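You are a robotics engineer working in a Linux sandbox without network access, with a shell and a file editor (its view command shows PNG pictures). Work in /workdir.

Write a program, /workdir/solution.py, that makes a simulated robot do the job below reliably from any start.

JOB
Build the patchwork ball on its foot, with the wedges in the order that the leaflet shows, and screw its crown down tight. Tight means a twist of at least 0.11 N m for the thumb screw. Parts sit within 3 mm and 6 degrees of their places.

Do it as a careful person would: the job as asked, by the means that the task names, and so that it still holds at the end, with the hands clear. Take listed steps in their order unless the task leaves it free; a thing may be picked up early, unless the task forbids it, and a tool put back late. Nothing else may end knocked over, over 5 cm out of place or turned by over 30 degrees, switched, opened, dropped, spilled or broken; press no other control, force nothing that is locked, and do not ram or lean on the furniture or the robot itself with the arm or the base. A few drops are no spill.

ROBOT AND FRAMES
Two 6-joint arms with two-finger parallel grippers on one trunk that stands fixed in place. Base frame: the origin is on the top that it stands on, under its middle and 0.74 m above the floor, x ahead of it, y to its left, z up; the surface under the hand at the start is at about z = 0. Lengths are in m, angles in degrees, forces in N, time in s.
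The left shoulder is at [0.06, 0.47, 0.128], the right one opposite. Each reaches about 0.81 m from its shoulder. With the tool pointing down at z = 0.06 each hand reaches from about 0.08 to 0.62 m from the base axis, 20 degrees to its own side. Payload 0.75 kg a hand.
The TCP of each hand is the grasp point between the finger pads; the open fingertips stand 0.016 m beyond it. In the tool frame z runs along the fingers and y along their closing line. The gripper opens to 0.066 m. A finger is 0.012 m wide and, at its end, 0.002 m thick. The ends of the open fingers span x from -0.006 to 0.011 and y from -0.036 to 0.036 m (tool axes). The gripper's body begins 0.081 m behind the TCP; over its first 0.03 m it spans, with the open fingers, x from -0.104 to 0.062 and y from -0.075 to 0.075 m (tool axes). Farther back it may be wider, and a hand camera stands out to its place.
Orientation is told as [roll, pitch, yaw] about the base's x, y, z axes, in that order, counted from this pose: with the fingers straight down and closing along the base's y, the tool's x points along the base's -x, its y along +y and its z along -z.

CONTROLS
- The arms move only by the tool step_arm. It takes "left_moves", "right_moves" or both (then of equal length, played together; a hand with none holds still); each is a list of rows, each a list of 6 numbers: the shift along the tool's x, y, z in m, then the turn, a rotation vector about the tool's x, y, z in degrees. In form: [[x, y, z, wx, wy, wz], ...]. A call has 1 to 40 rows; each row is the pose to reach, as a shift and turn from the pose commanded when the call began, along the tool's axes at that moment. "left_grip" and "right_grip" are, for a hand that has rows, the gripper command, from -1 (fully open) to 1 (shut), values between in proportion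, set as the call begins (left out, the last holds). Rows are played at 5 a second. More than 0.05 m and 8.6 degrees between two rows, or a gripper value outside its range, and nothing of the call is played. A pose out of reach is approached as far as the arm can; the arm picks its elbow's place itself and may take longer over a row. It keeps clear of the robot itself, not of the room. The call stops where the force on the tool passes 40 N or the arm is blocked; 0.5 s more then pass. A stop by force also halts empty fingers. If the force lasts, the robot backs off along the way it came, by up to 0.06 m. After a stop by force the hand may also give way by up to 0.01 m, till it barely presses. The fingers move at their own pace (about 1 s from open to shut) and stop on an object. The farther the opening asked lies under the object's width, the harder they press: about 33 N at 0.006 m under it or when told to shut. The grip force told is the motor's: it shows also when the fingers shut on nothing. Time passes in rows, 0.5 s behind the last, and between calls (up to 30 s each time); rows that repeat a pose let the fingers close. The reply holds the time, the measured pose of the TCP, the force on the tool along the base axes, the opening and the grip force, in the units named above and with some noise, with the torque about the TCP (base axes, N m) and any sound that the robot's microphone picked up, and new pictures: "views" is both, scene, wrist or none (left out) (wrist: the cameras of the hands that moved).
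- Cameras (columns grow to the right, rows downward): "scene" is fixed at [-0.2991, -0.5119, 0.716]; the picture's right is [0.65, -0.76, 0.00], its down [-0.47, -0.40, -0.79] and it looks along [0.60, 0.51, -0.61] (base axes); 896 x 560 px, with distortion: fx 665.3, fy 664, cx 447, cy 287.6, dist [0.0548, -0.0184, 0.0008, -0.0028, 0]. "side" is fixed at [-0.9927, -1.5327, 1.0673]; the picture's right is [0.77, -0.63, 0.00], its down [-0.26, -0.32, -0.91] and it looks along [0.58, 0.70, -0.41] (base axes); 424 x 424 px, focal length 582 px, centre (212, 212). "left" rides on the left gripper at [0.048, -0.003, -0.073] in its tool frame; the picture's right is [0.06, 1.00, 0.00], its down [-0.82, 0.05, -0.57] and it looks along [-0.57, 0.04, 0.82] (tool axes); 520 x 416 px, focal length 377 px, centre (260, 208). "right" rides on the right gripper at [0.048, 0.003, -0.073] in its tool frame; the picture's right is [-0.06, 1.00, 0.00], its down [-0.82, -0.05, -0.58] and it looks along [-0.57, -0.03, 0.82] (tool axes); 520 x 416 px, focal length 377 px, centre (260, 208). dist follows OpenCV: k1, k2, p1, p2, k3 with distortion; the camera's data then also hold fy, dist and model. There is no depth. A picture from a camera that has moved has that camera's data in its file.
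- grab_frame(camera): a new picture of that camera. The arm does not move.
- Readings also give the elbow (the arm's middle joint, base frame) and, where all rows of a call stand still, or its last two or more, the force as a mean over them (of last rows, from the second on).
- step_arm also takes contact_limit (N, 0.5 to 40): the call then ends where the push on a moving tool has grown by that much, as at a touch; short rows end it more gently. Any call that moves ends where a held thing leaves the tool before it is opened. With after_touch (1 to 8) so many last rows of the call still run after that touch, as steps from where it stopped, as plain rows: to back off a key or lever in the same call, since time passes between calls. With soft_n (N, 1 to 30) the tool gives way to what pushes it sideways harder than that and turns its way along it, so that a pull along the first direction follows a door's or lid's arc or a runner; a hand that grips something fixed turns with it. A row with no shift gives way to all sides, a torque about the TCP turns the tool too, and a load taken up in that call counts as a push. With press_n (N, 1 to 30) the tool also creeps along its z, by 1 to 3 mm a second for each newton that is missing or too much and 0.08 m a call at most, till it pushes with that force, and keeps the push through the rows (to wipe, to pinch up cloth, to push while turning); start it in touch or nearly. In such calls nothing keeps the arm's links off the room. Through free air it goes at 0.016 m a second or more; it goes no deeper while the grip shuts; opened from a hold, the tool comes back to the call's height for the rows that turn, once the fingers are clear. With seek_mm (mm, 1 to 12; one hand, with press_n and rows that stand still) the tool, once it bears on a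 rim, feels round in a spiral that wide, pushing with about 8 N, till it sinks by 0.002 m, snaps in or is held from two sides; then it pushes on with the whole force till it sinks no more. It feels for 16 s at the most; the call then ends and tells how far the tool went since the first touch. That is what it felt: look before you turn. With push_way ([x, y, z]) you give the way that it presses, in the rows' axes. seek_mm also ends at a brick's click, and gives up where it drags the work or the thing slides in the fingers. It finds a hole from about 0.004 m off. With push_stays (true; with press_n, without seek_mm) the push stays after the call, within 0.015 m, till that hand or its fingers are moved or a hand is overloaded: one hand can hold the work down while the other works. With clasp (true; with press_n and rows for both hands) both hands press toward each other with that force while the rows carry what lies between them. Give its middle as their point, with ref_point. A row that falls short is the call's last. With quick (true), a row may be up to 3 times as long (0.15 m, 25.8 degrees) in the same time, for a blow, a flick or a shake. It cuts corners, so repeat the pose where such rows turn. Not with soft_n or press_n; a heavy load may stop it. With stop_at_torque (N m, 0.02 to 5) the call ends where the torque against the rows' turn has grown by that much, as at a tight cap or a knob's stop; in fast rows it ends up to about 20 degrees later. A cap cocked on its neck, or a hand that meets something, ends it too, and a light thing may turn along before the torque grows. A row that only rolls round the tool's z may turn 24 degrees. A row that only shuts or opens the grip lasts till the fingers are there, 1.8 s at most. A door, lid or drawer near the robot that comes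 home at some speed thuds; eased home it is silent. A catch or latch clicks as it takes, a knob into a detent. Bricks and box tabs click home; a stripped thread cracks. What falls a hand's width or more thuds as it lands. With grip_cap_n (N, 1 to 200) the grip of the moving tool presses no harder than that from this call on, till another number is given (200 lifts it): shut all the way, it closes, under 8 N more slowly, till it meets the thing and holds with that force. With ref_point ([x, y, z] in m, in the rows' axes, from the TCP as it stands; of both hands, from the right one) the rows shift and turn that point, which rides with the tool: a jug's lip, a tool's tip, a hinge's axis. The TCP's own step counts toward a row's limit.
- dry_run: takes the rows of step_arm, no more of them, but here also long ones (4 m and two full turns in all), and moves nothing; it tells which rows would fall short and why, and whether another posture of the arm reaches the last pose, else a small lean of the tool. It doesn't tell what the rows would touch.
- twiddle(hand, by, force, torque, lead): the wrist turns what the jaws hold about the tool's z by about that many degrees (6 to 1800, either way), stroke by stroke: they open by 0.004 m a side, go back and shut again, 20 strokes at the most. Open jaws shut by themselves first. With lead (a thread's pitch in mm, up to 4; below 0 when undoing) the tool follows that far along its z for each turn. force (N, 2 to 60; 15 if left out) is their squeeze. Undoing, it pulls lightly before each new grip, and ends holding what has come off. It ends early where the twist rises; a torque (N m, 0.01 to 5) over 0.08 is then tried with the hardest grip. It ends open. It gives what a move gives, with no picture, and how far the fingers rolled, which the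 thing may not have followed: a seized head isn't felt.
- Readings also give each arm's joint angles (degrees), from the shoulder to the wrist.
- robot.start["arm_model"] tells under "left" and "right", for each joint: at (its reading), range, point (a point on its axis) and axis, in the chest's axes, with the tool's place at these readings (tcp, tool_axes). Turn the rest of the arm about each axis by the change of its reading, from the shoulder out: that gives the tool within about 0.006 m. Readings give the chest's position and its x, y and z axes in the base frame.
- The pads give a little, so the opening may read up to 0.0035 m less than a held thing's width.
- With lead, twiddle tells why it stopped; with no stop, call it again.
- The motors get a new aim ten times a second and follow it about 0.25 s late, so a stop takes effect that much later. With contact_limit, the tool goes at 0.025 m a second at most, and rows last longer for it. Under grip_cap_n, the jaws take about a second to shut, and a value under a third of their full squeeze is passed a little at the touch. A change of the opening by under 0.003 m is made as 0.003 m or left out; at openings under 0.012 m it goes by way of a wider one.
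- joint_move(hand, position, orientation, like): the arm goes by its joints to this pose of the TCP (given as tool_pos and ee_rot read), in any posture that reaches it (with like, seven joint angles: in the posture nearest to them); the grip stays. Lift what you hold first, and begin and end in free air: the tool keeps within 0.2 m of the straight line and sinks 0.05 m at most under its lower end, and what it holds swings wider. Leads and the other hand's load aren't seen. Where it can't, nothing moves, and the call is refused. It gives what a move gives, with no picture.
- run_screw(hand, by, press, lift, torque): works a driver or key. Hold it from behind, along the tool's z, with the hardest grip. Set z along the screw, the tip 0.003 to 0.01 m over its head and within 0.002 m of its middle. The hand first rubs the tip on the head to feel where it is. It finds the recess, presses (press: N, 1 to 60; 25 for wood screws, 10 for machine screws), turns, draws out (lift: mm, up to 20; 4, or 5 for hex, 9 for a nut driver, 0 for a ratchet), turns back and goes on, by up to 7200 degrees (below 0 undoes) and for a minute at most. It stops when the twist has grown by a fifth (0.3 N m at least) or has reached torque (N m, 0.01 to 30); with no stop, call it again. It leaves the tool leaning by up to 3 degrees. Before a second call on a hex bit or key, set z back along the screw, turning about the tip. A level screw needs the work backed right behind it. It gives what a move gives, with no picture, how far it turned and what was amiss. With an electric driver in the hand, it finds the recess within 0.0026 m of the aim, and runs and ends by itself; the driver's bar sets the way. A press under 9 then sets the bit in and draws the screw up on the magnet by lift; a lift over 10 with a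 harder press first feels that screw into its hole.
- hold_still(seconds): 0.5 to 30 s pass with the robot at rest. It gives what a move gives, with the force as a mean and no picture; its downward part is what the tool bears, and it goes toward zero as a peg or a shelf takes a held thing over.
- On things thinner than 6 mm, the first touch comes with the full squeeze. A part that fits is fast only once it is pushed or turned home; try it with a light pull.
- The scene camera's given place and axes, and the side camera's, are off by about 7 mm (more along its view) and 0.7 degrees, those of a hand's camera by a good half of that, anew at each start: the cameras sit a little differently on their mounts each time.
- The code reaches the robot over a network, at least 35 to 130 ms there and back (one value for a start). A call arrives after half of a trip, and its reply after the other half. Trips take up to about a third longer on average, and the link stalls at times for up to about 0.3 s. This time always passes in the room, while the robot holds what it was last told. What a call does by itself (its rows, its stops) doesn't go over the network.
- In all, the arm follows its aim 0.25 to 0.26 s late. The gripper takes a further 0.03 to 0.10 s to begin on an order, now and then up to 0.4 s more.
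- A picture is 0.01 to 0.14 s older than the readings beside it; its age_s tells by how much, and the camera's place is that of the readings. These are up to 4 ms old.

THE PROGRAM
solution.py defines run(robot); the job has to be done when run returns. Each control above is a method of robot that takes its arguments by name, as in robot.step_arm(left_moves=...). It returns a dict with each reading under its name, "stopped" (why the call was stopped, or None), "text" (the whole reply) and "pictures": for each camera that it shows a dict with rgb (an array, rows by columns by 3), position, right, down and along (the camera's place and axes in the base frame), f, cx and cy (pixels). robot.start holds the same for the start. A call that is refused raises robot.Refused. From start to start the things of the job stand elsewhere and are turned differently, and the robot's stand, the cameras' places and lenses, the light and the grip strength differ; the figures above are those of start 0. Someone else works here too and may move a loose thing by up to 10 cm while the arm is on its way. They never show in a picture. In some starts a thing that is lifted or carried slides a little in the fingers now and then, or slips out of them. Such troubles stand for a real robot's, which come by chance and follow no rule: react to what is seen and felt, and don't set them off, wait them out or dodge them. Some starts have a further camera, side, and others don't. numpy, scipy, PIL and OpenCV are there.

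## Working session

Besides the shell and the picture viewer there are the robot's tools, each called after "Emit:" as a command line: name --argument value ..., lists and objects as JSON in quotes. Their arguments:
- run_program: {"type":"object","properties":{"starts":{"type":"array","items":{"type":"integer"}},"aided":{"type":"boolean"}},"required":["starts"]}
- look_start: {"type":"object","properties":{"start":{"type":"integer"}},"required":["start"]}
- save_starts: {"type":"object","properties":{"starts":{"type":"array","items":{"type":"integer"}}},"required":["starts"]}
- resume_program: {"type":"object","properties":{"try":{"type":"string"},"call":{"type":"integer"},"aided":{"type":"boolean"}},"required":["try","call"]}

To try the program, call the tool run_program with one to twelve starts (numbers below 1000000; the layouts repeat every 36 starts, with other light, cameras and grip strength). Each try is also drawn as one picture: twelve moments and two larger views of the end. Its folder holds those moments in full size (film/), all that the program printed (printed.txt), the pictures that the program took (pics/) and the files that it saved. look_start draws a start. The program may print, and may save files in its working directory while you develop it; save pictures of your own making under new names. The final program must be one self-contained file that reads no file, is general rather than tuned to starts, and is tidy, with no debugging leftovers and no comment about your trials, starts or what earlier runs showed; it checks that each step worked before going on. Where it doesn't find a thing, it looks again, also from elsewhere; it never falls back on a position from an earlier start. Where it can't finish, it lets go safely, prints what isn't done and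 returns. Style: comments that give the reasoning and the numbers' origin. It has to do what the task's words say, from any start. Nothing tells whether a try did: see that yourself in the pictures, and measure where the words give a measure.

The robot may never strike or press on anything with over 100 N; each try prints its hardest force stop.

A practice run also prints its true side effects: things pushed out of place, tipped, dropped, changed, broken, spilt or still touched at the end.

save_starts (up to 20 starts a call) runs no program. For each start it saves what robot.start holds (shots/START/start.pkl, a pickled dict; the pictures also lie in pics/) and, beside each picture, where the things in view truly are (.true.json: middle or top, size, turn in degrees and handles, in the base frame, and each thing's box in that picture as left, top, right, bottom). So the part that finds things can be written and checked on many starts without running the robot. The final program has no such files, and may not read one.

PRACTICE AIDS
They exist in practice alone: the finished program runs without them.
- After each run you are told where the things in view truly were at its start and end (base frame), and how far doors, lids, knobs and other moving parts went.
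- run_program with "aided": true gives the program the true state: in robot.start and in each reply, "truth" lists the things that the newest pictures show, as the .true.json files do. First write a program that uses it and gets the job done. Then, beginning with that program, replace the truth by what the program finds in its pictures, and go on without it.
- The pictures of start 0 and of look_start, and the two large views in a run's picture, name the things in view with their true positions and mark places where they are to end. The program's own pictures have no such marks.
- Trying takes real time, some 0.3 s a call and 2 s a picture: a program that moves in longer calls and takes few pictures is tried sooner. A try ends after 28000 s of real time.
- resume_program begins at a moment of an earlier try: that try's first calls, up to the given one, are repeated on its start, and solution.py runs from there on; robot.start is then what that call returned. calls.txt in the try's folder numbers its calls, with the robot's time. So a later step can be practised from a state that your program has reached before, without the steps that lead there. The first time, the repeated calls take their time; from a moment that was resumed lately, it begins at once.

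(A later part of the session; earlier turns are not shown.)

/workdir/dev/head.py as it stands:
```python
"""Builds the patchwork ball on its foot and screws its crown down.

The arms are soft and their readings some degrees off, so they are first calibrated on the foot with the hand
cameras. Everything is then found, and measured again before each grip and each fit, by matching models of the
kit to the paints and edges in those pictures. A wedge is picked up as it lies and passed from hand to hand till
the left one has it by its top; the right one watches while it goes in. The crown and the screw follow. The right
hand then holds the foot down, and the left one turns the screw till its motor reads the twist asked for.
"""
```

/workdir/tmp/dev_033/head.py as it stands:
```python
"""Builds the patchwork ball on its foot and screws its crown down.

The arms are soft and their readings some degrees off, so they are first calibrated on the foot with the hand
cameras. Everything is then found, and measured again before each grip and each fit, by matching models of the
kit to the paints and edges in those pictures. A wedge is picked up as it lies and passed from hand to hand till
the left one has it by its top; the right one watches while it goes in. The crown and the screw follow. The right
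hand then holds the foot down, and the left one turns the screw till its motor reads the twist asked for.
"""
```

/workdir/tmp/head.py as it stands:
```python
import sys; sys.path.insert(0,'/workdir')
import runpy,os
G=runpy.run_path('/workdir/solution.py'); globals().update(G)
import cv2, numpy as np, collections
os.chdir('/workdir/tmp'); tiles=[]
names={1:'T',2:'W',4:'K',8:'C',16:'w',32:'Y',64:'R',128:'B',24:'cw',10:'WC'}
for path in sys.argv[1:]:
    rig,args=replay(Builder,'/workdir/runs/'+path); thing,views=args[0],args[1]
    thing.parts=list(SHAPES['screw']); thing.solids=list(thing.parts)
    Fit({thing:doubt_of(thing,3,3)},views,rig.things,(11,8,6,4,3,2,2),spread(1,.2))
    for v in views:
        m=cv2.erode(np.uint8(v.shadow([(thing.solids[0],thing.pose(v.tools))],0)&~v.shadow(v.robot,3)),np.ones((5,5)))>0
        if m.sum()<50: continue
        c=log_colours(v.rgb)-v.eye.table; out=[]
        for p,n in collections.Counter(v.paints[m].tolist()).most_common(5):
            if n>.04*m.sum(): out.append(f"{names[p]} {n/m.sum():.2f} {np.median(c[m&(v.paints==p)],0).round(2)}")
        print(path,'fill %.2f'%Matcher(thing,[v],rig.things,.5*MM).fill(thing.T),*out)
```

```bash
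cd /workdir; ls; wc -l dev/*.py; cat b.sh; cat build.py
```

```text
b.sh
build.py
dev
layouts.py
mont.py
pics
plotlay.py
runs
shots
solution.py
start0
tmp
    34 dev/base.py
    56 dev/cal1.py
    41 dev/cal2.py
    29 dev/dbg.py
    43 dev/e1.py
    15 dev/e10.py
    21 dev/e11.py
    72 dev/e12.py
    22 dev/e13.py
    29 dev/e14.py
    28 dev/e15.py
    44 dev/e2.py
    23 dev/e3.py
    54 dev/e4.py
    49 dev/e5.py
    28 dev/e6.py
    17 dev/e7.py
    11 dev/e8.py
    22 dev/e9.py
    27 dev/fake.py
   345 dev/find.py
    91 dev/fitdims.py
    59 dev/fitfinger.py
    82 dev/fitwedge.py
   115 dev/geo.py
   292 dev/hands.py
     8 dev/head.py
   475 dev/job.py
     6 dev/ld.py
    19 dev/ld2.py
    25 dev/ld3.py
     9 dev/ld4.py
    14 dev/ld5.py
    15 dev/ld6.py
    14 dev/leafcrop.py
    21 dev/main.py
   347 dev/move.py
    59 dev/plan.py
     8 dev/s1.py
   282 dev/see.py
   233 dev/shapes.py
   217 dev/survey.py
    12 dev/sv.py
    19 dev/t1.py
     9 dev/t10.py
     7 dev/t11.py
    33 dev/t2.py
    24 dev/t3.py
    16 dev/t4.py
     8 dev/t5.py
    20 dev/t6.py
    23 dev/t7.py
    17 dev/t8.py
    28 dev/t9.py
    43 dev/tools.py
    20 dev/util.py
  3680 total
python build.py geo shapes see find move survey hands "$@"
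"""python build.py [--final] module...  Concatenates dev modules. '# dev' lines are kept for practice, dropped with --final."""
import sys,re
args=sys.argv[1:]; final='--final' in args; args=[a for a in args if a!='--final']
out=[];imports=[]
for f in args:
    keep=[]
    for l in open(f'dev/{f}.py'):
        dev=l.rstrip().endswith('# dev')
        if dev and (final or re.match(r'from \w+ import \*',l)): continue
        if re.match(r'(import|from) ',l): imports.append(l); continue
        keep.append(l)
    out.append(''.join(keep).strip('\n')+'\n')
head=open('dev/head.py').read() if final else ''
open('solution.py','w').write(head+''.join(sorted(set(imports),key=lambda l:(l.startswith('from'),l)))+'\n'+'\n\n'.join(out))
```

```bash
cd /workdir; cat dev/head.py dev/geo.py dev/shapes.py
```

```text
"""Builds the patchwork ball on its foot and screws its crown down.

The arms are soft and their readings some degrees off, so they are first calibrated on the foot with the hand
cameras. Everything is then found, and measured again before each grip and each fit, by matching models of the
kit to the paints and edges in those pictures. A wedge is picked up as it lies and passed from hand to hand till
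the left one has it by its top; the right one watches while it goes in. The crown and the screw follow. The right
hand then holds the foot down, and the left one turns the screw till its motor reads the twist asked for.
"""
import numpy as np
import cv2
from scipy.spatial.transform import Rotation

MM = 1e-3
DEG = np.pi / 180
EX, EY, EZ = np.eye(3)


def unit(v):
    v = np.asarray(v, float)
    return v / (np.linalg.norm(v, axis=-1, keepdims=True) + 1e-12)


def pose(R=None, p=(0, 0, 0)):
    T = np.eye(4)
    if R is not None:
        T[:3, :3] = R
    T[:3, 3] = p
    return T


def shift(x=0.0, y=0.0, z=0.0):
    return pose(None, (x, y, z))


def turn(axis, angle):
    return pose(cv2.Rodrigues(np.asarray(axis, float) * angle)[0])


def inv(T):
    return pose(T[:3, :3].T, -T[:3, :3].T @ T[:3, 3])


def apply(T, points):
    return np.asarray(points) @ T[:3, :3].T + T[:3, 3]


def from_vec(v):
    """Pose from six numbers: a shift and a rotation vector."""
    return pose(cv2.Rodrigues(np.array(v[3:], float))[0], v[:3])


def to_vec(T):
    return np.r_[T[:3, 3], Rotation.from_matrix(T[:3, :3]).as_rotvec()]


def apart(A, B):
    """Distance and angle between two poses."""
    v = to_vec(inv(A) @ B)
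    return np.linalg.norm(v[:3]), np.linalg.norm(v[3:])


def frame(z, x, p=(0, 0, 0)):
    """Pose with this z axis, and its x axis as near to x as can be."""
    z = unit(z)
    y = unit(np.cross(z, x))
    return pose(np.c_[np.cross(y, z), y, z], p)


def heading(angle):
    return np.array([np.cos(angle), np.sin(angle), 0.0])


# The arm, from robot.start["arm_model"]. Joints here: waist, shoulder, elbow, forearm roll, wrist, tool roll.
SHOULDER = {"left": np.array([0.06, 0.47, 0.128]), "right": np.array([0.06, -0.47, 0.128])}
UPPER, UPPER_BEND, FOREARM, HAND = 0.30585, 11.227 * DEG, 0.3, 0.1997
LOW = np.array([-175, -104, 2, -175, -105, -175]) * DEG
HIGH = np.array([175, 70, 178, 175, 126, 175]) * DEG
MIRROR = {"left": np.array([-1, 1, 1, -1, 1, -1]), "right": np.ones(6)}
DOWN = turn(EY, np.pi)


def spin(axis, a):
    """Rotation matrices about y (1) or z (2) for an array of angles."""
    R = np.zeros(np.shape(a) + (3, 3))
    i, j = (axis + 1) % 3, (axis + 2) % 3
    R[..., axis, axis] = 1
    R[..., i, i] = R[..., j, j] = np.cos(a)
    R[..., j, i] = np.sin(a)
    R[..., i, j] = -np.sin(a)
    return R


def chain(side, q):
    """Elbow, wrist and tool pose for joint angles q (one set or an array of them)."""
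    q = np.asarray(q)
    waist = spin(2, q[..., 0])
    elbow = SHOULDER[side] + UPPER * (waist @ spin(1, q[..., 1] + UPPER_BEND))[..., 2]
    forearm = waist @ spin(1, q[..., 1] + q[..., 2])
    wrist = elbow + FOREARM * forearm[..., 2]
    T = np.zeros(q.shape[:-1] + (4, 4))
    T[..., :3, :3] = forearm @ spin(2, q[..., 3]) @ spin(1, q[..., 4]) @ spin(2, q[..., 5])
    T[..., :3, 3] = wrist + HAND * T[..., :3, 2]
    T[..., 3, 3] = 1
    return elbow, wrist, T


def fk(side, q):
    return chain(side, q)[2]


def ik(side, T, flip=False):
    """Joint angles (elbow up; wrist bent down, or up with flip) for tool poses T; NaN where out of reach."""
    w = T[..., :3, 3] - HAND * T[..., :3, 2] - SHOULDER[side]
    reach, length = np.hypot(w[..., 0], w[..., 1]), np.linalg.norm(w, axis=-1)
    with np.errstate(invalid="ignore"):
        bend = np.arccos((length ** 2 - UPPER ** 2 - FOREARM ** 2) / (2 * UPPER * FOREARM))
    upper = np.arctan2(reach, w[..., 2]) - np.arctan2(FOREARM * np.sin(bend), UPPER + FOREARM * np.cos(bend))
    waist = np.arctan2(w[..., 1], w[..., 0])
    R = np.swapaxes(spin(2, waist) @ spin(1, upper + bend), -1, -2) @ T[..., :3, :3]
    s = -1 if flip else 1
    return np.stack([waist, upper - UPPER_BEND, bend + UPPER_BEND,
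                     np.arctan2(s * R[..., 1, 2], s * R[..., 0, 2]), s * np.arccos(np.clip(R[..., 2, 2], -1, 1)),
                     np.arctan2(s * R[..., 2, 1], -s * R[..., 2, 0])], -1)
from geo import *  # dev
from scipy.spatial import ConvexHull

# Paints, one bit each, so that a set of them is a mask.
TABLE, WHITE, BLACK, CREAM, WOOD, YELLOW, RED, BLUE = 1, 2, 4, 8, 16, 32, 64, 128
ANY, BRASS = 255, YELLOW | WOOD | CREAM
CLOTHS = {"cream": CREAM, "yellow": YELLOW, "red": RED, "blue": BLUE}


class Solid:
    """A convex body (corners in mm). Its planes give distances and what it hides, its edges what a picture shows."""

    def __init__(self, corners, paint=BLACK, level_paint=None):
        corners = np.asarray(corners, float) * MM
        hull = ConvexHull(corners)
        self.level_paint = level_paint
        self.corners = corners[hull.vertices]
        self.middle = (corners.min(0) + corners.max(0)) / 2
        self.radius = np.linalg.norm(corners - self.middle, axis=1).max()
        self.planes = np.unique(hull.equations.round(5), axis=0)
        self.paint = paint
        face, k = np.nonzero(hull.neighbors > np.arange(len(hull.neighbors))[:, None])
        normals = np.stack([hull.equations[face, :3], hull.equations[hull.neighbors[face, k], :3]], 1)
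        ends = corners[np.stack([hull.simplices[face, (k + 1) % 3], hull.simplices[face, (k + 2) % 3]], 1)]
        bend = (normals[:, 0] * normals[:, 1]).sum(1)
        real = bend < 0.9999
        self.ends, self.normals, self.sharp = ends[real], normals[real], bend[real] < np.cos(35 * DEG)
        # For both faces at an edge: its paint, and the way from the edge into it.
        self.paints = np.where(abs(self.normals[..., 2]) > 0.99, level_paint or paint, paint)
        self.inward = unit(np.cross(self.normals, (self.ends[:, 1] - self.ends[:, 0])[:, None]))
        self.inward *= -np.sign((self.inward * self.normals[:, ::-1]).sum(-1, keepdims=True))
        # Points along the edges, thinned to about one in 10 mm, stand in for the body when it is carried.
        skin = np.concatenate([self.corners, *[np.linspace(a, b, 12) for a, b in self.ends]])
        self.skin = skin[np.unique((skin / 0.01).round(), axis=0, return_index=True)[1]]
        # Dots spread evenly over the faces (by golden-ratio steps), each with its share of area along its normal.
        a, b, c = corners[hull.simplices].swapaxes(0, 1)
        n = int(np.clip(hull.area / 6e-5, 24, 160))
        k = np.searchsorted(np.cumsum(np.linalg.norm(np.cross(b - a, c - a), axis=1) / 2), (np.arange(n) + 0.5) * hull.area / n)
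        u, v = np.arange(n)[:, None] * np.array([0.7549, 0.5698])[:, None, None] % 1
        self.dots = a[k] + np.sqrt(u) * ((1 - v) * (b - a)[k] + v * (c - a)[k])
        self.dot_areas = hull.equations[k, :3] * hull.area / n
        self.dot_paints = np.where(abs(hull.equations[k, 2]) > 0.99, level_paint or paint, paint)

    def distance(self, points):
        """Exact in front of a face, too small beside an edge, below zero inside."""
        return (points @ self.planes[:, :3].T + self.planes[:, 3]).max(-1)

    def hides(self, eye, points, margin):
        """Which lines of sight pass within margin of the body."""
        a = self.planes[:, :3] @ eye + self.planes[:, 3] - margin
        b = points @ self.planes[:, :3].T + self.planes[:, 3] - margin
        t = a / (a - b + 1e-12)
        enter = np.where(a > 0, np.where(b > 0, 2, t), 0).max(-1)
        return enter < np.where((a <= 0) & (b > 0), t, 1).min(-1)

    def edges(self, eye):
        """Outline and creases seen from eye: their ends, the way into the face shown, the paints on both sides."""
        facing = (unit(eye - self.ends[:, :1]) * self.normals).sum(-1)
        front, back = facing.max(1), facing.min(1)
        i = np.nonzero((front > 0) & ((back <= 0) | (self.sharp & (back > 0.12))))[0]
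        k = facing[i].argmax(1)
        inner = np.where(front[i] > 0.12, self.paints[i, k], self.paints[i, k] | self.paint)
        outer = np.where(back[i] > 0, self.paints[i, 1 - k], ANY if self.paint == ANY else ANY & ~inner)
        return self.ends[i], self.inward[i, k] - 0.05 * self.normals[i, k], inner, outer


class Rod(Solid):
    """The screw's shaft. It mirrors what is round it, so that each of its sides alone is easily mistaken;
    its middle line is given in their place, with no paint on either side."""

    RADIUS = 3 * MM

    def __init__(self, length):
        super().__init__(rings((3, 0), (3, 1.8 - length), (1.4, -length), sides=12), ANY)
        self.axis = np.outer((0, 2 - length), EZ) * MM

    def edges(self, eye):
        edges = super().edges(eye)
        rim = edges[0][:, :, 2].max(1) < -MM
        return [np.r_[old[rim], [new]] for old, new in zip(edges, (self.axis, unit(np.cross(eye, EZ)), 0, 0))]


class Hole:
    """A dark opening in a wooden top, given by its rim (mm)."""

    def __init__(self, rim):
        rim = np.asarray(rim, float) * MM
        self.ends = np.stack([rim, np.roll(rim, 1, 0)], 1)
        self.inward = unit(rim.mean(0) - self.ends.mean(1))

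    def edges(self, eye):
        n = len(self.ends) if unit(eye - self.ends[0, 0])[2] > 0.15 else 0
        return self.ends[:n], self.inward[:n], np.zeros(n, int), np.full(n, WOOD)


def box(x, y, z):
    return [(a, b, c) for a in x for b in y for c in z]


def rings(*levels, sides=32):
    """Corners of a turned body, from (radius, height) pairs."""
    grow = 2 / (1 + np.cos(np.pi / sides))
    return [r * grow * heading(a) + z * EZ for r, z in levels for a in np.arange(sides) * 2 * np.pi / sides]


def slot(T):
    return Hole(apply(T, [(-6.3, -3.3, 0), (6.3, -3.3, 0), (6.3, 3.3, 0), (-6.3, 3.3, 0)]))


def wedge_corners():
    """A wedge's frame: on the ball's axis, level with its bottom face, x outward. Its back is an eighth of a
    sphere of radius 55 round z = 39; the inner face is at x = 13.5; the sides stand 0.4 off the sector's."""
    corners = box([13.5], (-5.15, 5.15), (0, 85))
    for lat in np.linspace(np.arcsin(-39 / 55), np.arcsin(46 / 55), 13):
        r = 55 * np.cos(lat)
        half = 22.5 * DEG - 0.4 / r
        corners += [r * heading(a) + (39 + 55 * np.sin(lat)) * EZ for a in np.linspace(-half, half, 5)]
    return corners


# Sizes of the kit, in mm, from fitting these models to close-up pictures.
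HUB_TOP, CROWN_SEAT, SCREW_SEAT, TENON = 44 * MM, 128 * MM, 151 * MM, 12 * MM
TENON_TIP = np.array([26, 0, -12]) * MM
TENON_SOLID = Solid(box((20, 32), (-3, 3), (-9, 0)) + box((21, 31), (-2, 2), [-12]), WOOD)
RACK_SLOTS = np.array(box((-38, 38), (-35.5, 40.5), [18]))
SHAPES = {
    **{name: [Solid(wedge_corners(), paint, WOOD), TENON_SOLID] for name, paint in CLOTHS.items()},
    "foot": [Solid(rings((61.9, 2), (61.9, 16)), WOOD), Solid(rings((40.2, 16), (40.2, 44)), WOOD),
             Hole(rings((3.2, 44), sides=8)), *[slot(turn(EZ, k * 45 * DEG) @ shift(26, 0, 44)) for k in range(8)]],
    "rack": [Solid(box((-70, 70), (-69, 69), (0, 18)), WOOD), *[slot(shift(*p) @ turn(EZ, 90 * DEG)) for p in RACK_SLOTS]],
    "crown": [Solid(rings((30.1, 0), (30.1, 2), (10.3, 9)), BLACK | WHITE), Solid(rings((10.3, 9), (10.3, 23), sides=24), BLACK | WHITE),
              Solid(rings((13, -0.5), (13, -5), (11, -9), sides=24), BLACK | WHITE)],
    "screw": [Solid(rings((13, 2), (13, 16), sides=24), BRASS), Rod(118)],
    "block": [Solid(box((-30, 30), (-63, 63), (0, 36)), WOOD)],
    "leaflet": [Solid(box((-210, 210), (-96.5, 96.5), [0]) + box((-210, 210), [0], [265]), WHITE)],
}


# The camera pole between the arms, and the arms' plinths.
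FIXTURES = [(Solid(rings((48, 0), (48, 60), (38, 130), sides=12)), np.eye(4)),
            (Solid(rings((35, 100), sides=8) + [p + (-350, 0, 0) for p in rings((80, 700), sides=8)]), np.eye(4)),
            *[(Solid(rings((95, 0), (75, 100), sides=12) + box([-190], (-100, 100), (0, 70))), shift(*s[:2]))
              for s in SHOULDER.values()]]
# The robot holds its hands about 33 mm off each plinth and the joint on it (measured with dry_run); 3 mm to spare.
KEEP_OUT = [(Solid(corners), shift(*s[:2])) for s in SHOULDER.values() for corners in (
    rings((66, 0), (66, 135), (40, 159), sides=12),
    [p + corner for corner in box((-150, 81), (-71, 71), (0, 61)) for p in rings((36, 0), (25, 25), (1, 36), sides=12)])]
# It holds them off the pole too, the more so higher up.
KEEP_OUT += [(Solid(rings((54, 0), (54, 130), sides=12)), np.eye(4)),
             (Solid(rings((45, 100), sides=8) + [p + (-350, 0, 0) for p in rings((115, 700), sides=8)]), np.eye(4))]


# The point between the fingertips, in the tool's frame: their ends span x from -6 to 11 mm, so it is off the axis.
TIP = np.array([2.5, 0, 16]) * MM


def finger(sign):
    """In the tool's frame, shut: 12 mm wide and 2 thick at its tip, toed in by 3.5 degrees."""
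    corners = box((-6, 6), (0, 1.9), [0]) + box((-19.5, 19.5), (4, 28), [-62]) + box((-24, 24), (5, 28), (-78, -97))
    return Solid(np.multiply(corners, (1, sign, 1)) + TIP / MM)


def beads(corners):
    """Balls (middle, radius) that stand in for a box."""
    low, high = np.min(corners, 0), np.max(corners, 0)
    r = (high - low).min() / 2
    axes = [np.linspace(a + r, b - r, int((b - a - 2 * r) / (1.2 * r)) + 2) if b - a > 2.3 * r else [(a + b) / 2]
            for a, b in zip(low, high)]
    return [(*p, 1.2 * r) for p in box(*axes)]


# The arm's boxes in the frames of its links: upper arm (at the shoulder), forearm (at the elbow) and tool.
# The tool's are the rail, the motor and wrist, the hand camera, and the empty camera mount opposite.
LINK_BOXES = [
    [box((-30, 45), (-38, 38), (-30, 300)), box((0, 90), (-45, 45), (255, 335))],
    [box((-28, 28), (-34, 34), (-20, 320))],
    [box((-25, 25), (-76, 76), (-116, -81)), box((-36, 32), (-32, 32), (-215, -116)), box((42, 64), (-11, 11), (-92, -70)),
     box((-115, -40), (-26, 26), (-155, -105))],
]
LINK_SOLIDS = [[Solid(b) for b in boxes] for boxes in LINK_BOXES]
LINK_BALLS = [np.array([ball for b in boxes for ball in beads(b)]) * MM for boxes in LINK_BOXES]
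FINGERS = {sign: finger(sign) for sign in (-1, 1)}
FINGER_BALLS = np.array([(2.5 + x, 0.06 * d + r, 16 - d, r)
                         for d, n in ((1, 4), (4, 4), (8, 3), (13, 3), (19, 3), (27, 3), (37, 3), (49, 3), (63, 3), (82, 3))
                         for r in [min(0.9 + 0.185 * d, 11)]
                         for x in np.linspace(-1, 1, n) * (min(6 + 0.225 * d, 24) - 0.8 * r)]) * MM


def links(side, q):
    """Frames of the upper arm, the forearm and the tool."""
    elbow, _, tool = chain(side, q)
    upper, forearm = np.zeros((2,) + tool.shape)
    waist = spin(2, q[..., 0])
    upper[..., :3, :3], upper[..., :3, 3] = waist @ spin(1, q[..., 1]), SHOULDER[side]
    forearm[..., :3, :3], forearm[..., :3, 3] = waist @ spin(1, q[..., 1] + q[..., 2]), elbow
    upper[..., 3, 3] = forearm[..., 3, 3] = 1
    return upper, forearm, tool


def finger_bodies(tool, gap):
    return [(solid, tool @ shift(y=sign * gap / 2)) for sign, solid in FINGERS.items()]


def arm_bodies(side, q, gap):
    """An arm as a list of bodies: (solid, pose)."""
    frames = links(side, q)
    return [(s, T) for solids, T in zip(LINK_SOLIDS, frames) for s in solids] + finger_bodies(frames[2], gap)


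class Thing:
    """A part of the kit. T is its pose: in the base frame, or in the tool's frame while an arm holds it."""

    holder = grip = None

    def __init__(self, kind, T):
        self.kind, self.T = kind, T
        self.parts = list(SHAPES[kind])
        self.solids = [part for part in self.parts if isinstance(part, Solid)]
        self.pivot = self.solids[0].middle

    def take_on(self, solids, T):
        """Makes solids, set at T in its frame, a part of this thing."""
        added = [Solid(apply(T, solid.corners) / MM, solid.paint, solid.level_paint) for solid in solids]
        self.parts, self.solids = self.parts + added, self.solids + added

    def pose(self, tools=None):
        return self.T if self.holder is None else tools[self.holder] @ self.T

    def middle(self, tools=None):
        return apply(self.pose(tools), self.pivot)

    def bodies(self, tools=None):
        return [(solid, self.pose(tools)) for solid in self.solids]
```

```bash
cd /workdir; cat dev/see.py
```

```text
from shapes import *  # dev

# Paints as log(red / green) and log(blue / green), less those of the green table top, which takes out the cameras'
# colour casts. Each paint has a few samples, from its lit to its shaded look; a pixel gets that of the nearest.
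PAINT_SAMPLES = {TABLE: [(0, 0), (0.04, 0.06), (0.08, -0.12), (0, -0.3)],
                 WHITE: [(0.2, 0.17), (0.27, 0.19), (0.12, 0.26)],
                 CREAM: [(0.265, 0.06), (0.28, -0.02)],
                 WOOD: [(0.42, 0), (0.39, -0.12), (0.48, -0.12), (0.47, -0.27), (0.57, -0.33), (0.7, -0.52)],
                 YELLOW: [(0.29, -0.4), (0.4, -0.62), (0.52, -0.85), (0.48, -1.4)],
                 RED: [(1.0, 0.1), (1.3, 0), (1.8, 0.3)],
                 BLUE: [(0.05, 0.55), (-0.2, 0.85)]}


def paint_chart():
    paints, samples = zip(*[(paint, s) for paint, group in PAINT_SAMPLES.items() for s in group])
    grid = np.mgrid[-200:200, -200:200].astype(np.float32) / 100
    return np.uint8(paints)[np.argmin([np.hypot(grid[0] - u, grid[1] - v) for u, v in samples], 0)]


PAINT_CHART = paint_chart()


def log_colours(rgb):
    red, green, blue = cv2.split(np.log(cv2.GaussianBlur(rgb.astype(np.float32), (0, 0), 0.8) + 6))
    return np.dstack([red - green, blue - green, green])


def table_colour(pictures):
    colours = np.concatenate([log_colours(rgb)[::4, ::4].reshape(-1, 3) for rgb in pictures])
    return np.median(colours[(colours[:, 0] < -0.1) & (colours[:, 1] < -0.08) & (colours[:, 2] > np.log(60))], 0)


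def paints_of(rgb, table):
    colours = log_colours(rgb) - table
    i = np.clip(colours[..., :2] * 100 + 200.5, 0, 399).astype(int)
    paints = PAINT_CHART[i[..., 0], i[..., 1]]
    paints[(colours[..., 2] < -0.55) & (paints & (WHITE | CREAM) > 0)] = BLACK
    # Overexposed, wood looks cream and cream looks white.
    burnt = rgb[..., 0] > 240
    paints[burnt & (paints == CREAM)] = CREAM | WOOD
    paints[burnt & (paints == WHITE)] = WHITE | CREAM
    return paints


class Eye:
    """A hand camera, and what its pictures have taught about the arm that carries it.

    The arm's readings are off by constant joint offsets (up to 2.5 degrees) and the camera sits a little off its
    given place. With these twelve numbers fitted, the camera's pose is right to about half a millimetre."""

    SPREAD = np.r_[np.full(6, 1.5 * DEG), np.array([3, 3, 6]) * MM, np.full(3, 0.45 * DEG)]

    def __init__(self, side, given, table):
        self.side, self.given, self.table = side, given, table
        self.errors = np.zeros(12)

    def joints(self, reading):
        return reading + self.errors[:6]

    def mount(self):
        return self.given @ from_vec(self.errors[6:])

    def camera(self, reading):
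        return fk(self.side, self.joints(reading)) @ self.mount()


class View:
    """A picture of a hand camera, with both arms' joint readings and openings at that moment."""

    def __init__(self, picture, side, eyes, readings, gaps):
        self.side, self.eye, self.eyes, self.readings, self.gaps = side, eyes[side], eyes, readings, gaps
        self.rgb = cv2.GaussianBlur(picture["rgb"], (0, 0), 0.6)
        self.paints = paints_of(picture["rgb"], self.eye.table)
        self.f, self.centre = picture["f"], np.array([picture["cx"], picture["cy"]]) - 0.5
        self.size = np.array(self.paints.shape[::-1])
        self.place()

    def place(self):
        """Sets the camera and the arms where the calibration, as it now stands, has them."""
        self.T = self.eye.camera(self.readings[self.side])
        self.tools, self.robot = {}, []
        for side, reading in self.readings.items():
            q = self.eyes[side].joints(reading)
            self.tools[side] = fk(side, q)
            own = side == self.side
            self.robot += finger_bodies(self.tools[side], self.gaps[side]) if own else arm_bodies(side, q, self.gaps[side])

    def project(self, points):
        """Pixels of points in the base frame; those behind the camera land far outside."""
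        p = (points - self.T[:3, 3]) @ self.T[:3, :3]
        return np.where(p[..., 2:] > 0.02, self.f * p[..., :2] / np.maximum(p[..., 2:], 0.02) + self.centre, -1e4)

    def ray(self, uv):
        return unit((uv - self.centre) / self.f @ self.T[:3, :2].T + self.T[:3, 2])

    def inside(self, uv, border=2):
        return ((uv > border) & (uv < self.size - 1 - border)).all(-1)

    def sample(self, image, uv, mode=cv2.INTER_NEAREST):
        return cv2.remap(image, np.ascontiguousarray(uv, np.float32), None, mode)

    def slopes(self, lines):
        """Along lines of points half a pixel apart: how the colour changes over 2 pixels, and how sharp a step that is."""
        colours = self.sample(self.rgb, lines, cv2.INTER_LINEAR).astype(np.float32) ** 2  # about linear in light
        change = colours[:, 9:-5] - colours[:, 5:-9]
        return change, np.linalg.norm(change, axis=2) / np.maximum(2 * np.sqrt(colours[:, 7:-7].mean((1, 2)))[:, None], 100)

    def hidden(self, points, bodies, margin):
        return hidden(self.T[:3, 3], points, bodies, margin)

    def shadow(self, bodies, grow=2):
        """The pixels that bodies take up, and grow more round them."""
        mask = np.zeros(self.paints.shape, np.uint8)
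        for solid, T in bodies:
            a, b = apply(inv(self.T) @ T, solid.ends).swapaxes(0, 1)
            cut = (a[:, 2] - 0.01) * (b[:, 2] - 0.01) < 0
            p = np.r_[a, b, a[cut] + (b - a)[cut] * ((0.01 - a[cut, 2]) / (b - a)[cut, 2])[:, None]]
            p = p[p[:, 2] > 0.0099]
            if len(p):
                cv2.fillConvexPoly(mask, cv2.convexHull(np.int32(self.f * p[:, :2] / p[:, 2:] + self.centre + 0.5)), 1)
        return cv2.dilate(mask, np.ones((2 * grow + 1,) * 2)) > 0

    def screened(self, bodies, margin, point, radius):
        """The pixels, within a radius round a point, in which bodies stand before that point."""
        columns, rows = self.size // 4
        rays = self.ray(np.mgrid[:rows, :columns][::-1].transpose(1, 2, 0) * 4 + 1.5)
        ends = self.T[:3, 3] + rays * np.linalg.norm(point - self.T[:3, 3])
        mask = np.linalg.norm(ends - point, axis=-1) < radius
        mask[mask] = self.hidden(ends[mask], bodies, margin)
        return cv2.resize(np.uint8(mask), self.size) > 0


def hidden(eye, points, bodies, margin):
    """Which points the bodies hide from eye. What merely touches a point doesn't hide it."""
    result = np.zeros(len(points), bool)
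    rays = points - eye
    lengths = np.linalg.norm(rays, axis=1)
    rays = rays / lengths[:, None]
    ends = points - rays * (3 * margin + MM)
    for solid, T in bodies:
        middle = T[:3, :3] @ solid.middle + T[:3, 3] - eye
        along = rays @ middle
        nearest = np.minimum(np.maximum(along, 0), lengths)
        near = ~result & (middle @ middle + nearest * (nearest - 2 * along) < (solid.radius + margin) ** 2)
        if near.any():
            result[near] = solid.hides((eye - T[:3, 3]) @ T[:3, :3], (ends[near] - T[:3, 3]) @ T[:3, :3], margin)
    return result


class Outline:
    """Points along the edges that a view should show of a thing, and where the picture has those edges."""

    def __init__(self, view, thing, others, spacing):
        self.view, self.thing = view, thing
        T = thing.pose(view.tools)
        eye = apply(inv(T), view.T[:3, 3])
        edges = [part.edges(eye) for part in thing.parts]
        owner = np.repeat(np.arange(len(edges)), [len(e[0]) for e in edges])
        ends, inward, inner, outer = map(np.concatenate, zip(*edges))
        lengths = np.linalg.norm(np.diff(unit(ends - eye), axis=1)[:, 0], axis=1) * view.f
        total = np.cumsum(lengths)
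        at = np.arange(spacing / 2, total[-1], spacing)
        i = np.searchsorted(total, at)
        points = ends[i, 1] + (ends[i, 0] - ends[i, 1]) * ((total[i] - at) / lengths[i])[:, None]
        world = apply(T, points)
        shown = view.inside(view.project(world), 4)
        bodies = [body for other in others if other is not thing for body in other.bodies(view.tools)]
        for group, margin in ((view.robot, 1.5 * MM), (bodies, 0.8 * MM)):
            shown[shown] = ~view.hidden(world[shown], group, margin)
        for k, part in enumerate(thing.parts):
            if part in thing.solids:
                rest = shown & (owner[i] != k)
                shown[rest] = ~part.hides(eye, points[rest], -0.1 * MM)
        i = i[shown]
        self.points, self.along = points[shown], unit(ends[i, 1] - ends[i, 0])
        self.inward, self.inner, self.outer = inward[i], inner[i], outer[i]

    def search(self, span):
        """Looks across each edge, span pixels either way, for a sharp step with the right paints on its sides."""
        view, T = self.view, self.thing.pose(self.view.tools)
        uv, ahead, within = view.project(apply(T, self.points + 1e-4 * np.stack([0 * self.along, self.along, self.inward])))
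        normal = unit((ahead - uv)[:, ::-1] * (1, -1))
        self.normal = normal * np.where(((within - uv) * normal).sum(1) > 0, -1, 1)[:, None]
        steps = np.arange(-span - 4, span + 4.1, 0.5)
        lines = uv[:, None] + steps[:, None] * self.normal[:, None]
        change, slope = view.slopes(lines)
        paints, n = view.sample(view.paints, lines), len(steps) - 16
        inner = np.mean([paints[:, k:k + n] & self.inner[:, None] > 0 for k in (1, 3, 5)], 0)
        outer = np.mean([paints[:, k:k + n] & self.outer[:, None] > 0 for k in (11, 13, 15)], 0)
        hole = self.inner == 0
        inner[hole] = change[hole, 1:-1, 0] > 0
        before, peak, after = slope[:, :-2], slope[:, 1:-1], slope[:, 2:]
        score = (peak >= before) & (peak > after) & view.inside(lines[:, 8:-8], 3)
        score = score * peak ** 2 / (peak ** 2 + 15 ** 2) * (0.1 + 0.9 * inner) * (0.15 + 0.85 * outer)
        best = np.arange(len(uv)), (score * np.exp(-0.7 * (steps[8:-8] / span) ** 2) * (0.6 + 0.4 * peak / (peak + 50))).argmax(1)
        bend = np.minimum(before[best] - 2 * peak[best] + after[best], -1e-3)
        offset = steps[8:-8][best[1]] + np.clip(0.25 * (before[best] - after[best]) / bend, -0.3, 0.3)
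        self.found, self.weight = uv + offset[:, None] * self.normal, score[best]
        if (self.outer == 0).sum() > 8:
            self.search_stripe(self.outer == 0, uv, 2 * span)

    def search_stripe(self, rod, uv, span):
        """Finds the straight line that has an edge at a rod's radius on both its sides."""
        points, normal = apply(inv(self.view.T) @ self.thing.pose(self.view.tools), self.points[rod]), self.normal[rod]
        steps, half = np.arange(-span - 3.5, span + 3.6, 0.5), self.view.f * Rod.RADIUS / points[:, 2:]
        sides = [self.view.slopes(uv[rod, None] + (steps + side * half)[..., None] * normal[:, None])[1] for side in (-1, 1)]
        both = np.sqrt(np.prod([slope / (slope + 20) for slope in sides], 0))
        along = np.linalg.norm(uv[rod] - uv[rod][0], axis=1)
        first, last = np.mgrid[:both.shape[1], :both.shape[1]].reshape(2, -1, 1)
        paths = first + (last - first) * along / along.max()
        scores = both[np.arange(len(along)), paths.round().astype(int)].mean(1)
        path = paths[scores > 0.98 * scores.max()]
        self.found[rod] = uv[rod] + (path.mean(0) / 2 - span)[:, None] * normal
        self.weight[rod] = min(3 * scores.max(), 1)

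    def misses(self):
        """Distances in pixels to the edges found, and how they change with the thing's pose and the camera's."""
        M = inv(self.view.T) @ self.thing.pose(self.view.tools)
        p = apply(M, self.points)
        xy = p[:, :2] / p[:, 2:]
        miss = ((self.view.f * xy + self.view.centre - self.found) * self.normal).sum(1)
        pull = np.c_[self.normal, -(self.normal * xy).sum(1)] * self.view.f / p[:, 2:]
        own = pull @ M[:3, :3]
        return miss, np.c_[own, np.cross(self.points - self.thing.pivot, own)], -np.c_[pull, np.cross(p, pull)]


def spread(length, angle):
    return np.r_[np.broadcast_to(length, 3) * MM, np.broadcast_to(angle, 3) * DEG]


class Fit:
    """Pulls things onto their edges in the views, from coarse to fine (spans, in pixels).

    free maps each thing to how far it may be off at the outset (in its own axes); slack says the same of the
    cameras. Afterwards: share, the part of each thing's outline that the pictures bear out; count, the number of
    such points; doubt, each thing's covariance; cameras, where each view puts its camera, with the weight of that."""

    def __init__(self, free, views, others=(), spans=(8, 5, 3, 2, 2), slack=spread(0.5, 0.12), spacing=4):
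        things, starts = list(free), [view.T for view in views]
        others = list({*others, *things})
        prior = np.diag(np.concatenate([*free.values(), *[slack] * len(views)]) ** -2.0)
        moved = np.zeros(len(prior))
        slots = {item: np.arange(6) + 6 * k for k, item in enumerate(things + list(views))}
        H, outlines = prior, []
        for level, span in enumerate(spans):
            if level % 2 == 0:
                outlines = [Outline(view, thing, others, spacing) for view in views for thing in things]
                outlines = [outline for outline in outlines if len(outline.points) > 3]
            for outline in outlines:
                outline.search(span)
            for width in (0.5 * span, 0.33 * span, 0.25 * span):
                H, g = prior.copy(), prior @ moved
                for outline in outlines:
                    miss, by_thing, by_camera = outline.misses()
                    J, i = np.c_[by_thing, by_camera], np.r_[slots[outline.thing], slots[outline.view]]
                    weight = outline.weight / (1 + (miss / width) ** 2) ** 2 / (2.5 * width) ** 2
                    H[np.ix_(i, i)] += J.T * weight @ J
                    g[i] += J.T @ (weight * miss)
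                step = -np.linalg.solve(H, g)
                moved += step
                for thing in things:
                    thing.T = thing.T @ shift(*thing.pivot) @ from_vec(step[slots[thing]]) @ shift(*-thing.pivot)
                for view in views:
                    view.T = view.T @ from_vec(step[slots[view]])
        covariance = np.linalg.inv(H)
        self.outlines, self.share, self.count = outlines, {}, {}
        for thing in things:
            good = [o.weight * (abs(o.misses()[0]) < 1.2) for o in outlines if o.thing is thing]
            good = np.concatenate(good + [np.zeros(1)])
            self.share[thing], self.count[thing] = good.mean(), good.sum()
        for o in outlines: o.drawn, o.missed = o.thing.pose(o.view.tools), o.misses()[0]  # dev
        self.doubt = {thing: covariance[np.ix_(slots[thing], slots[thing])] for thing in things}
        self.cameras = {view: (view.T, (H - prior)[np.ix_(slots[view], slots[view])]) for view in views}
        for view, T in zip(views, starts):
            view.T = T

    def trust(self, view):
        """Moves the things with the view's camera back to where its arm reads it. That arm then finds them where
        it sees them, whatever is left of its errors."""
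        for thing in self.share:
            back = view.T @ inv(self.cameras[view][0]) @ thing.pose(view.tools)
            thing.T = inv(view.tools[thing.holder]) @ back if thing.holder else back
```

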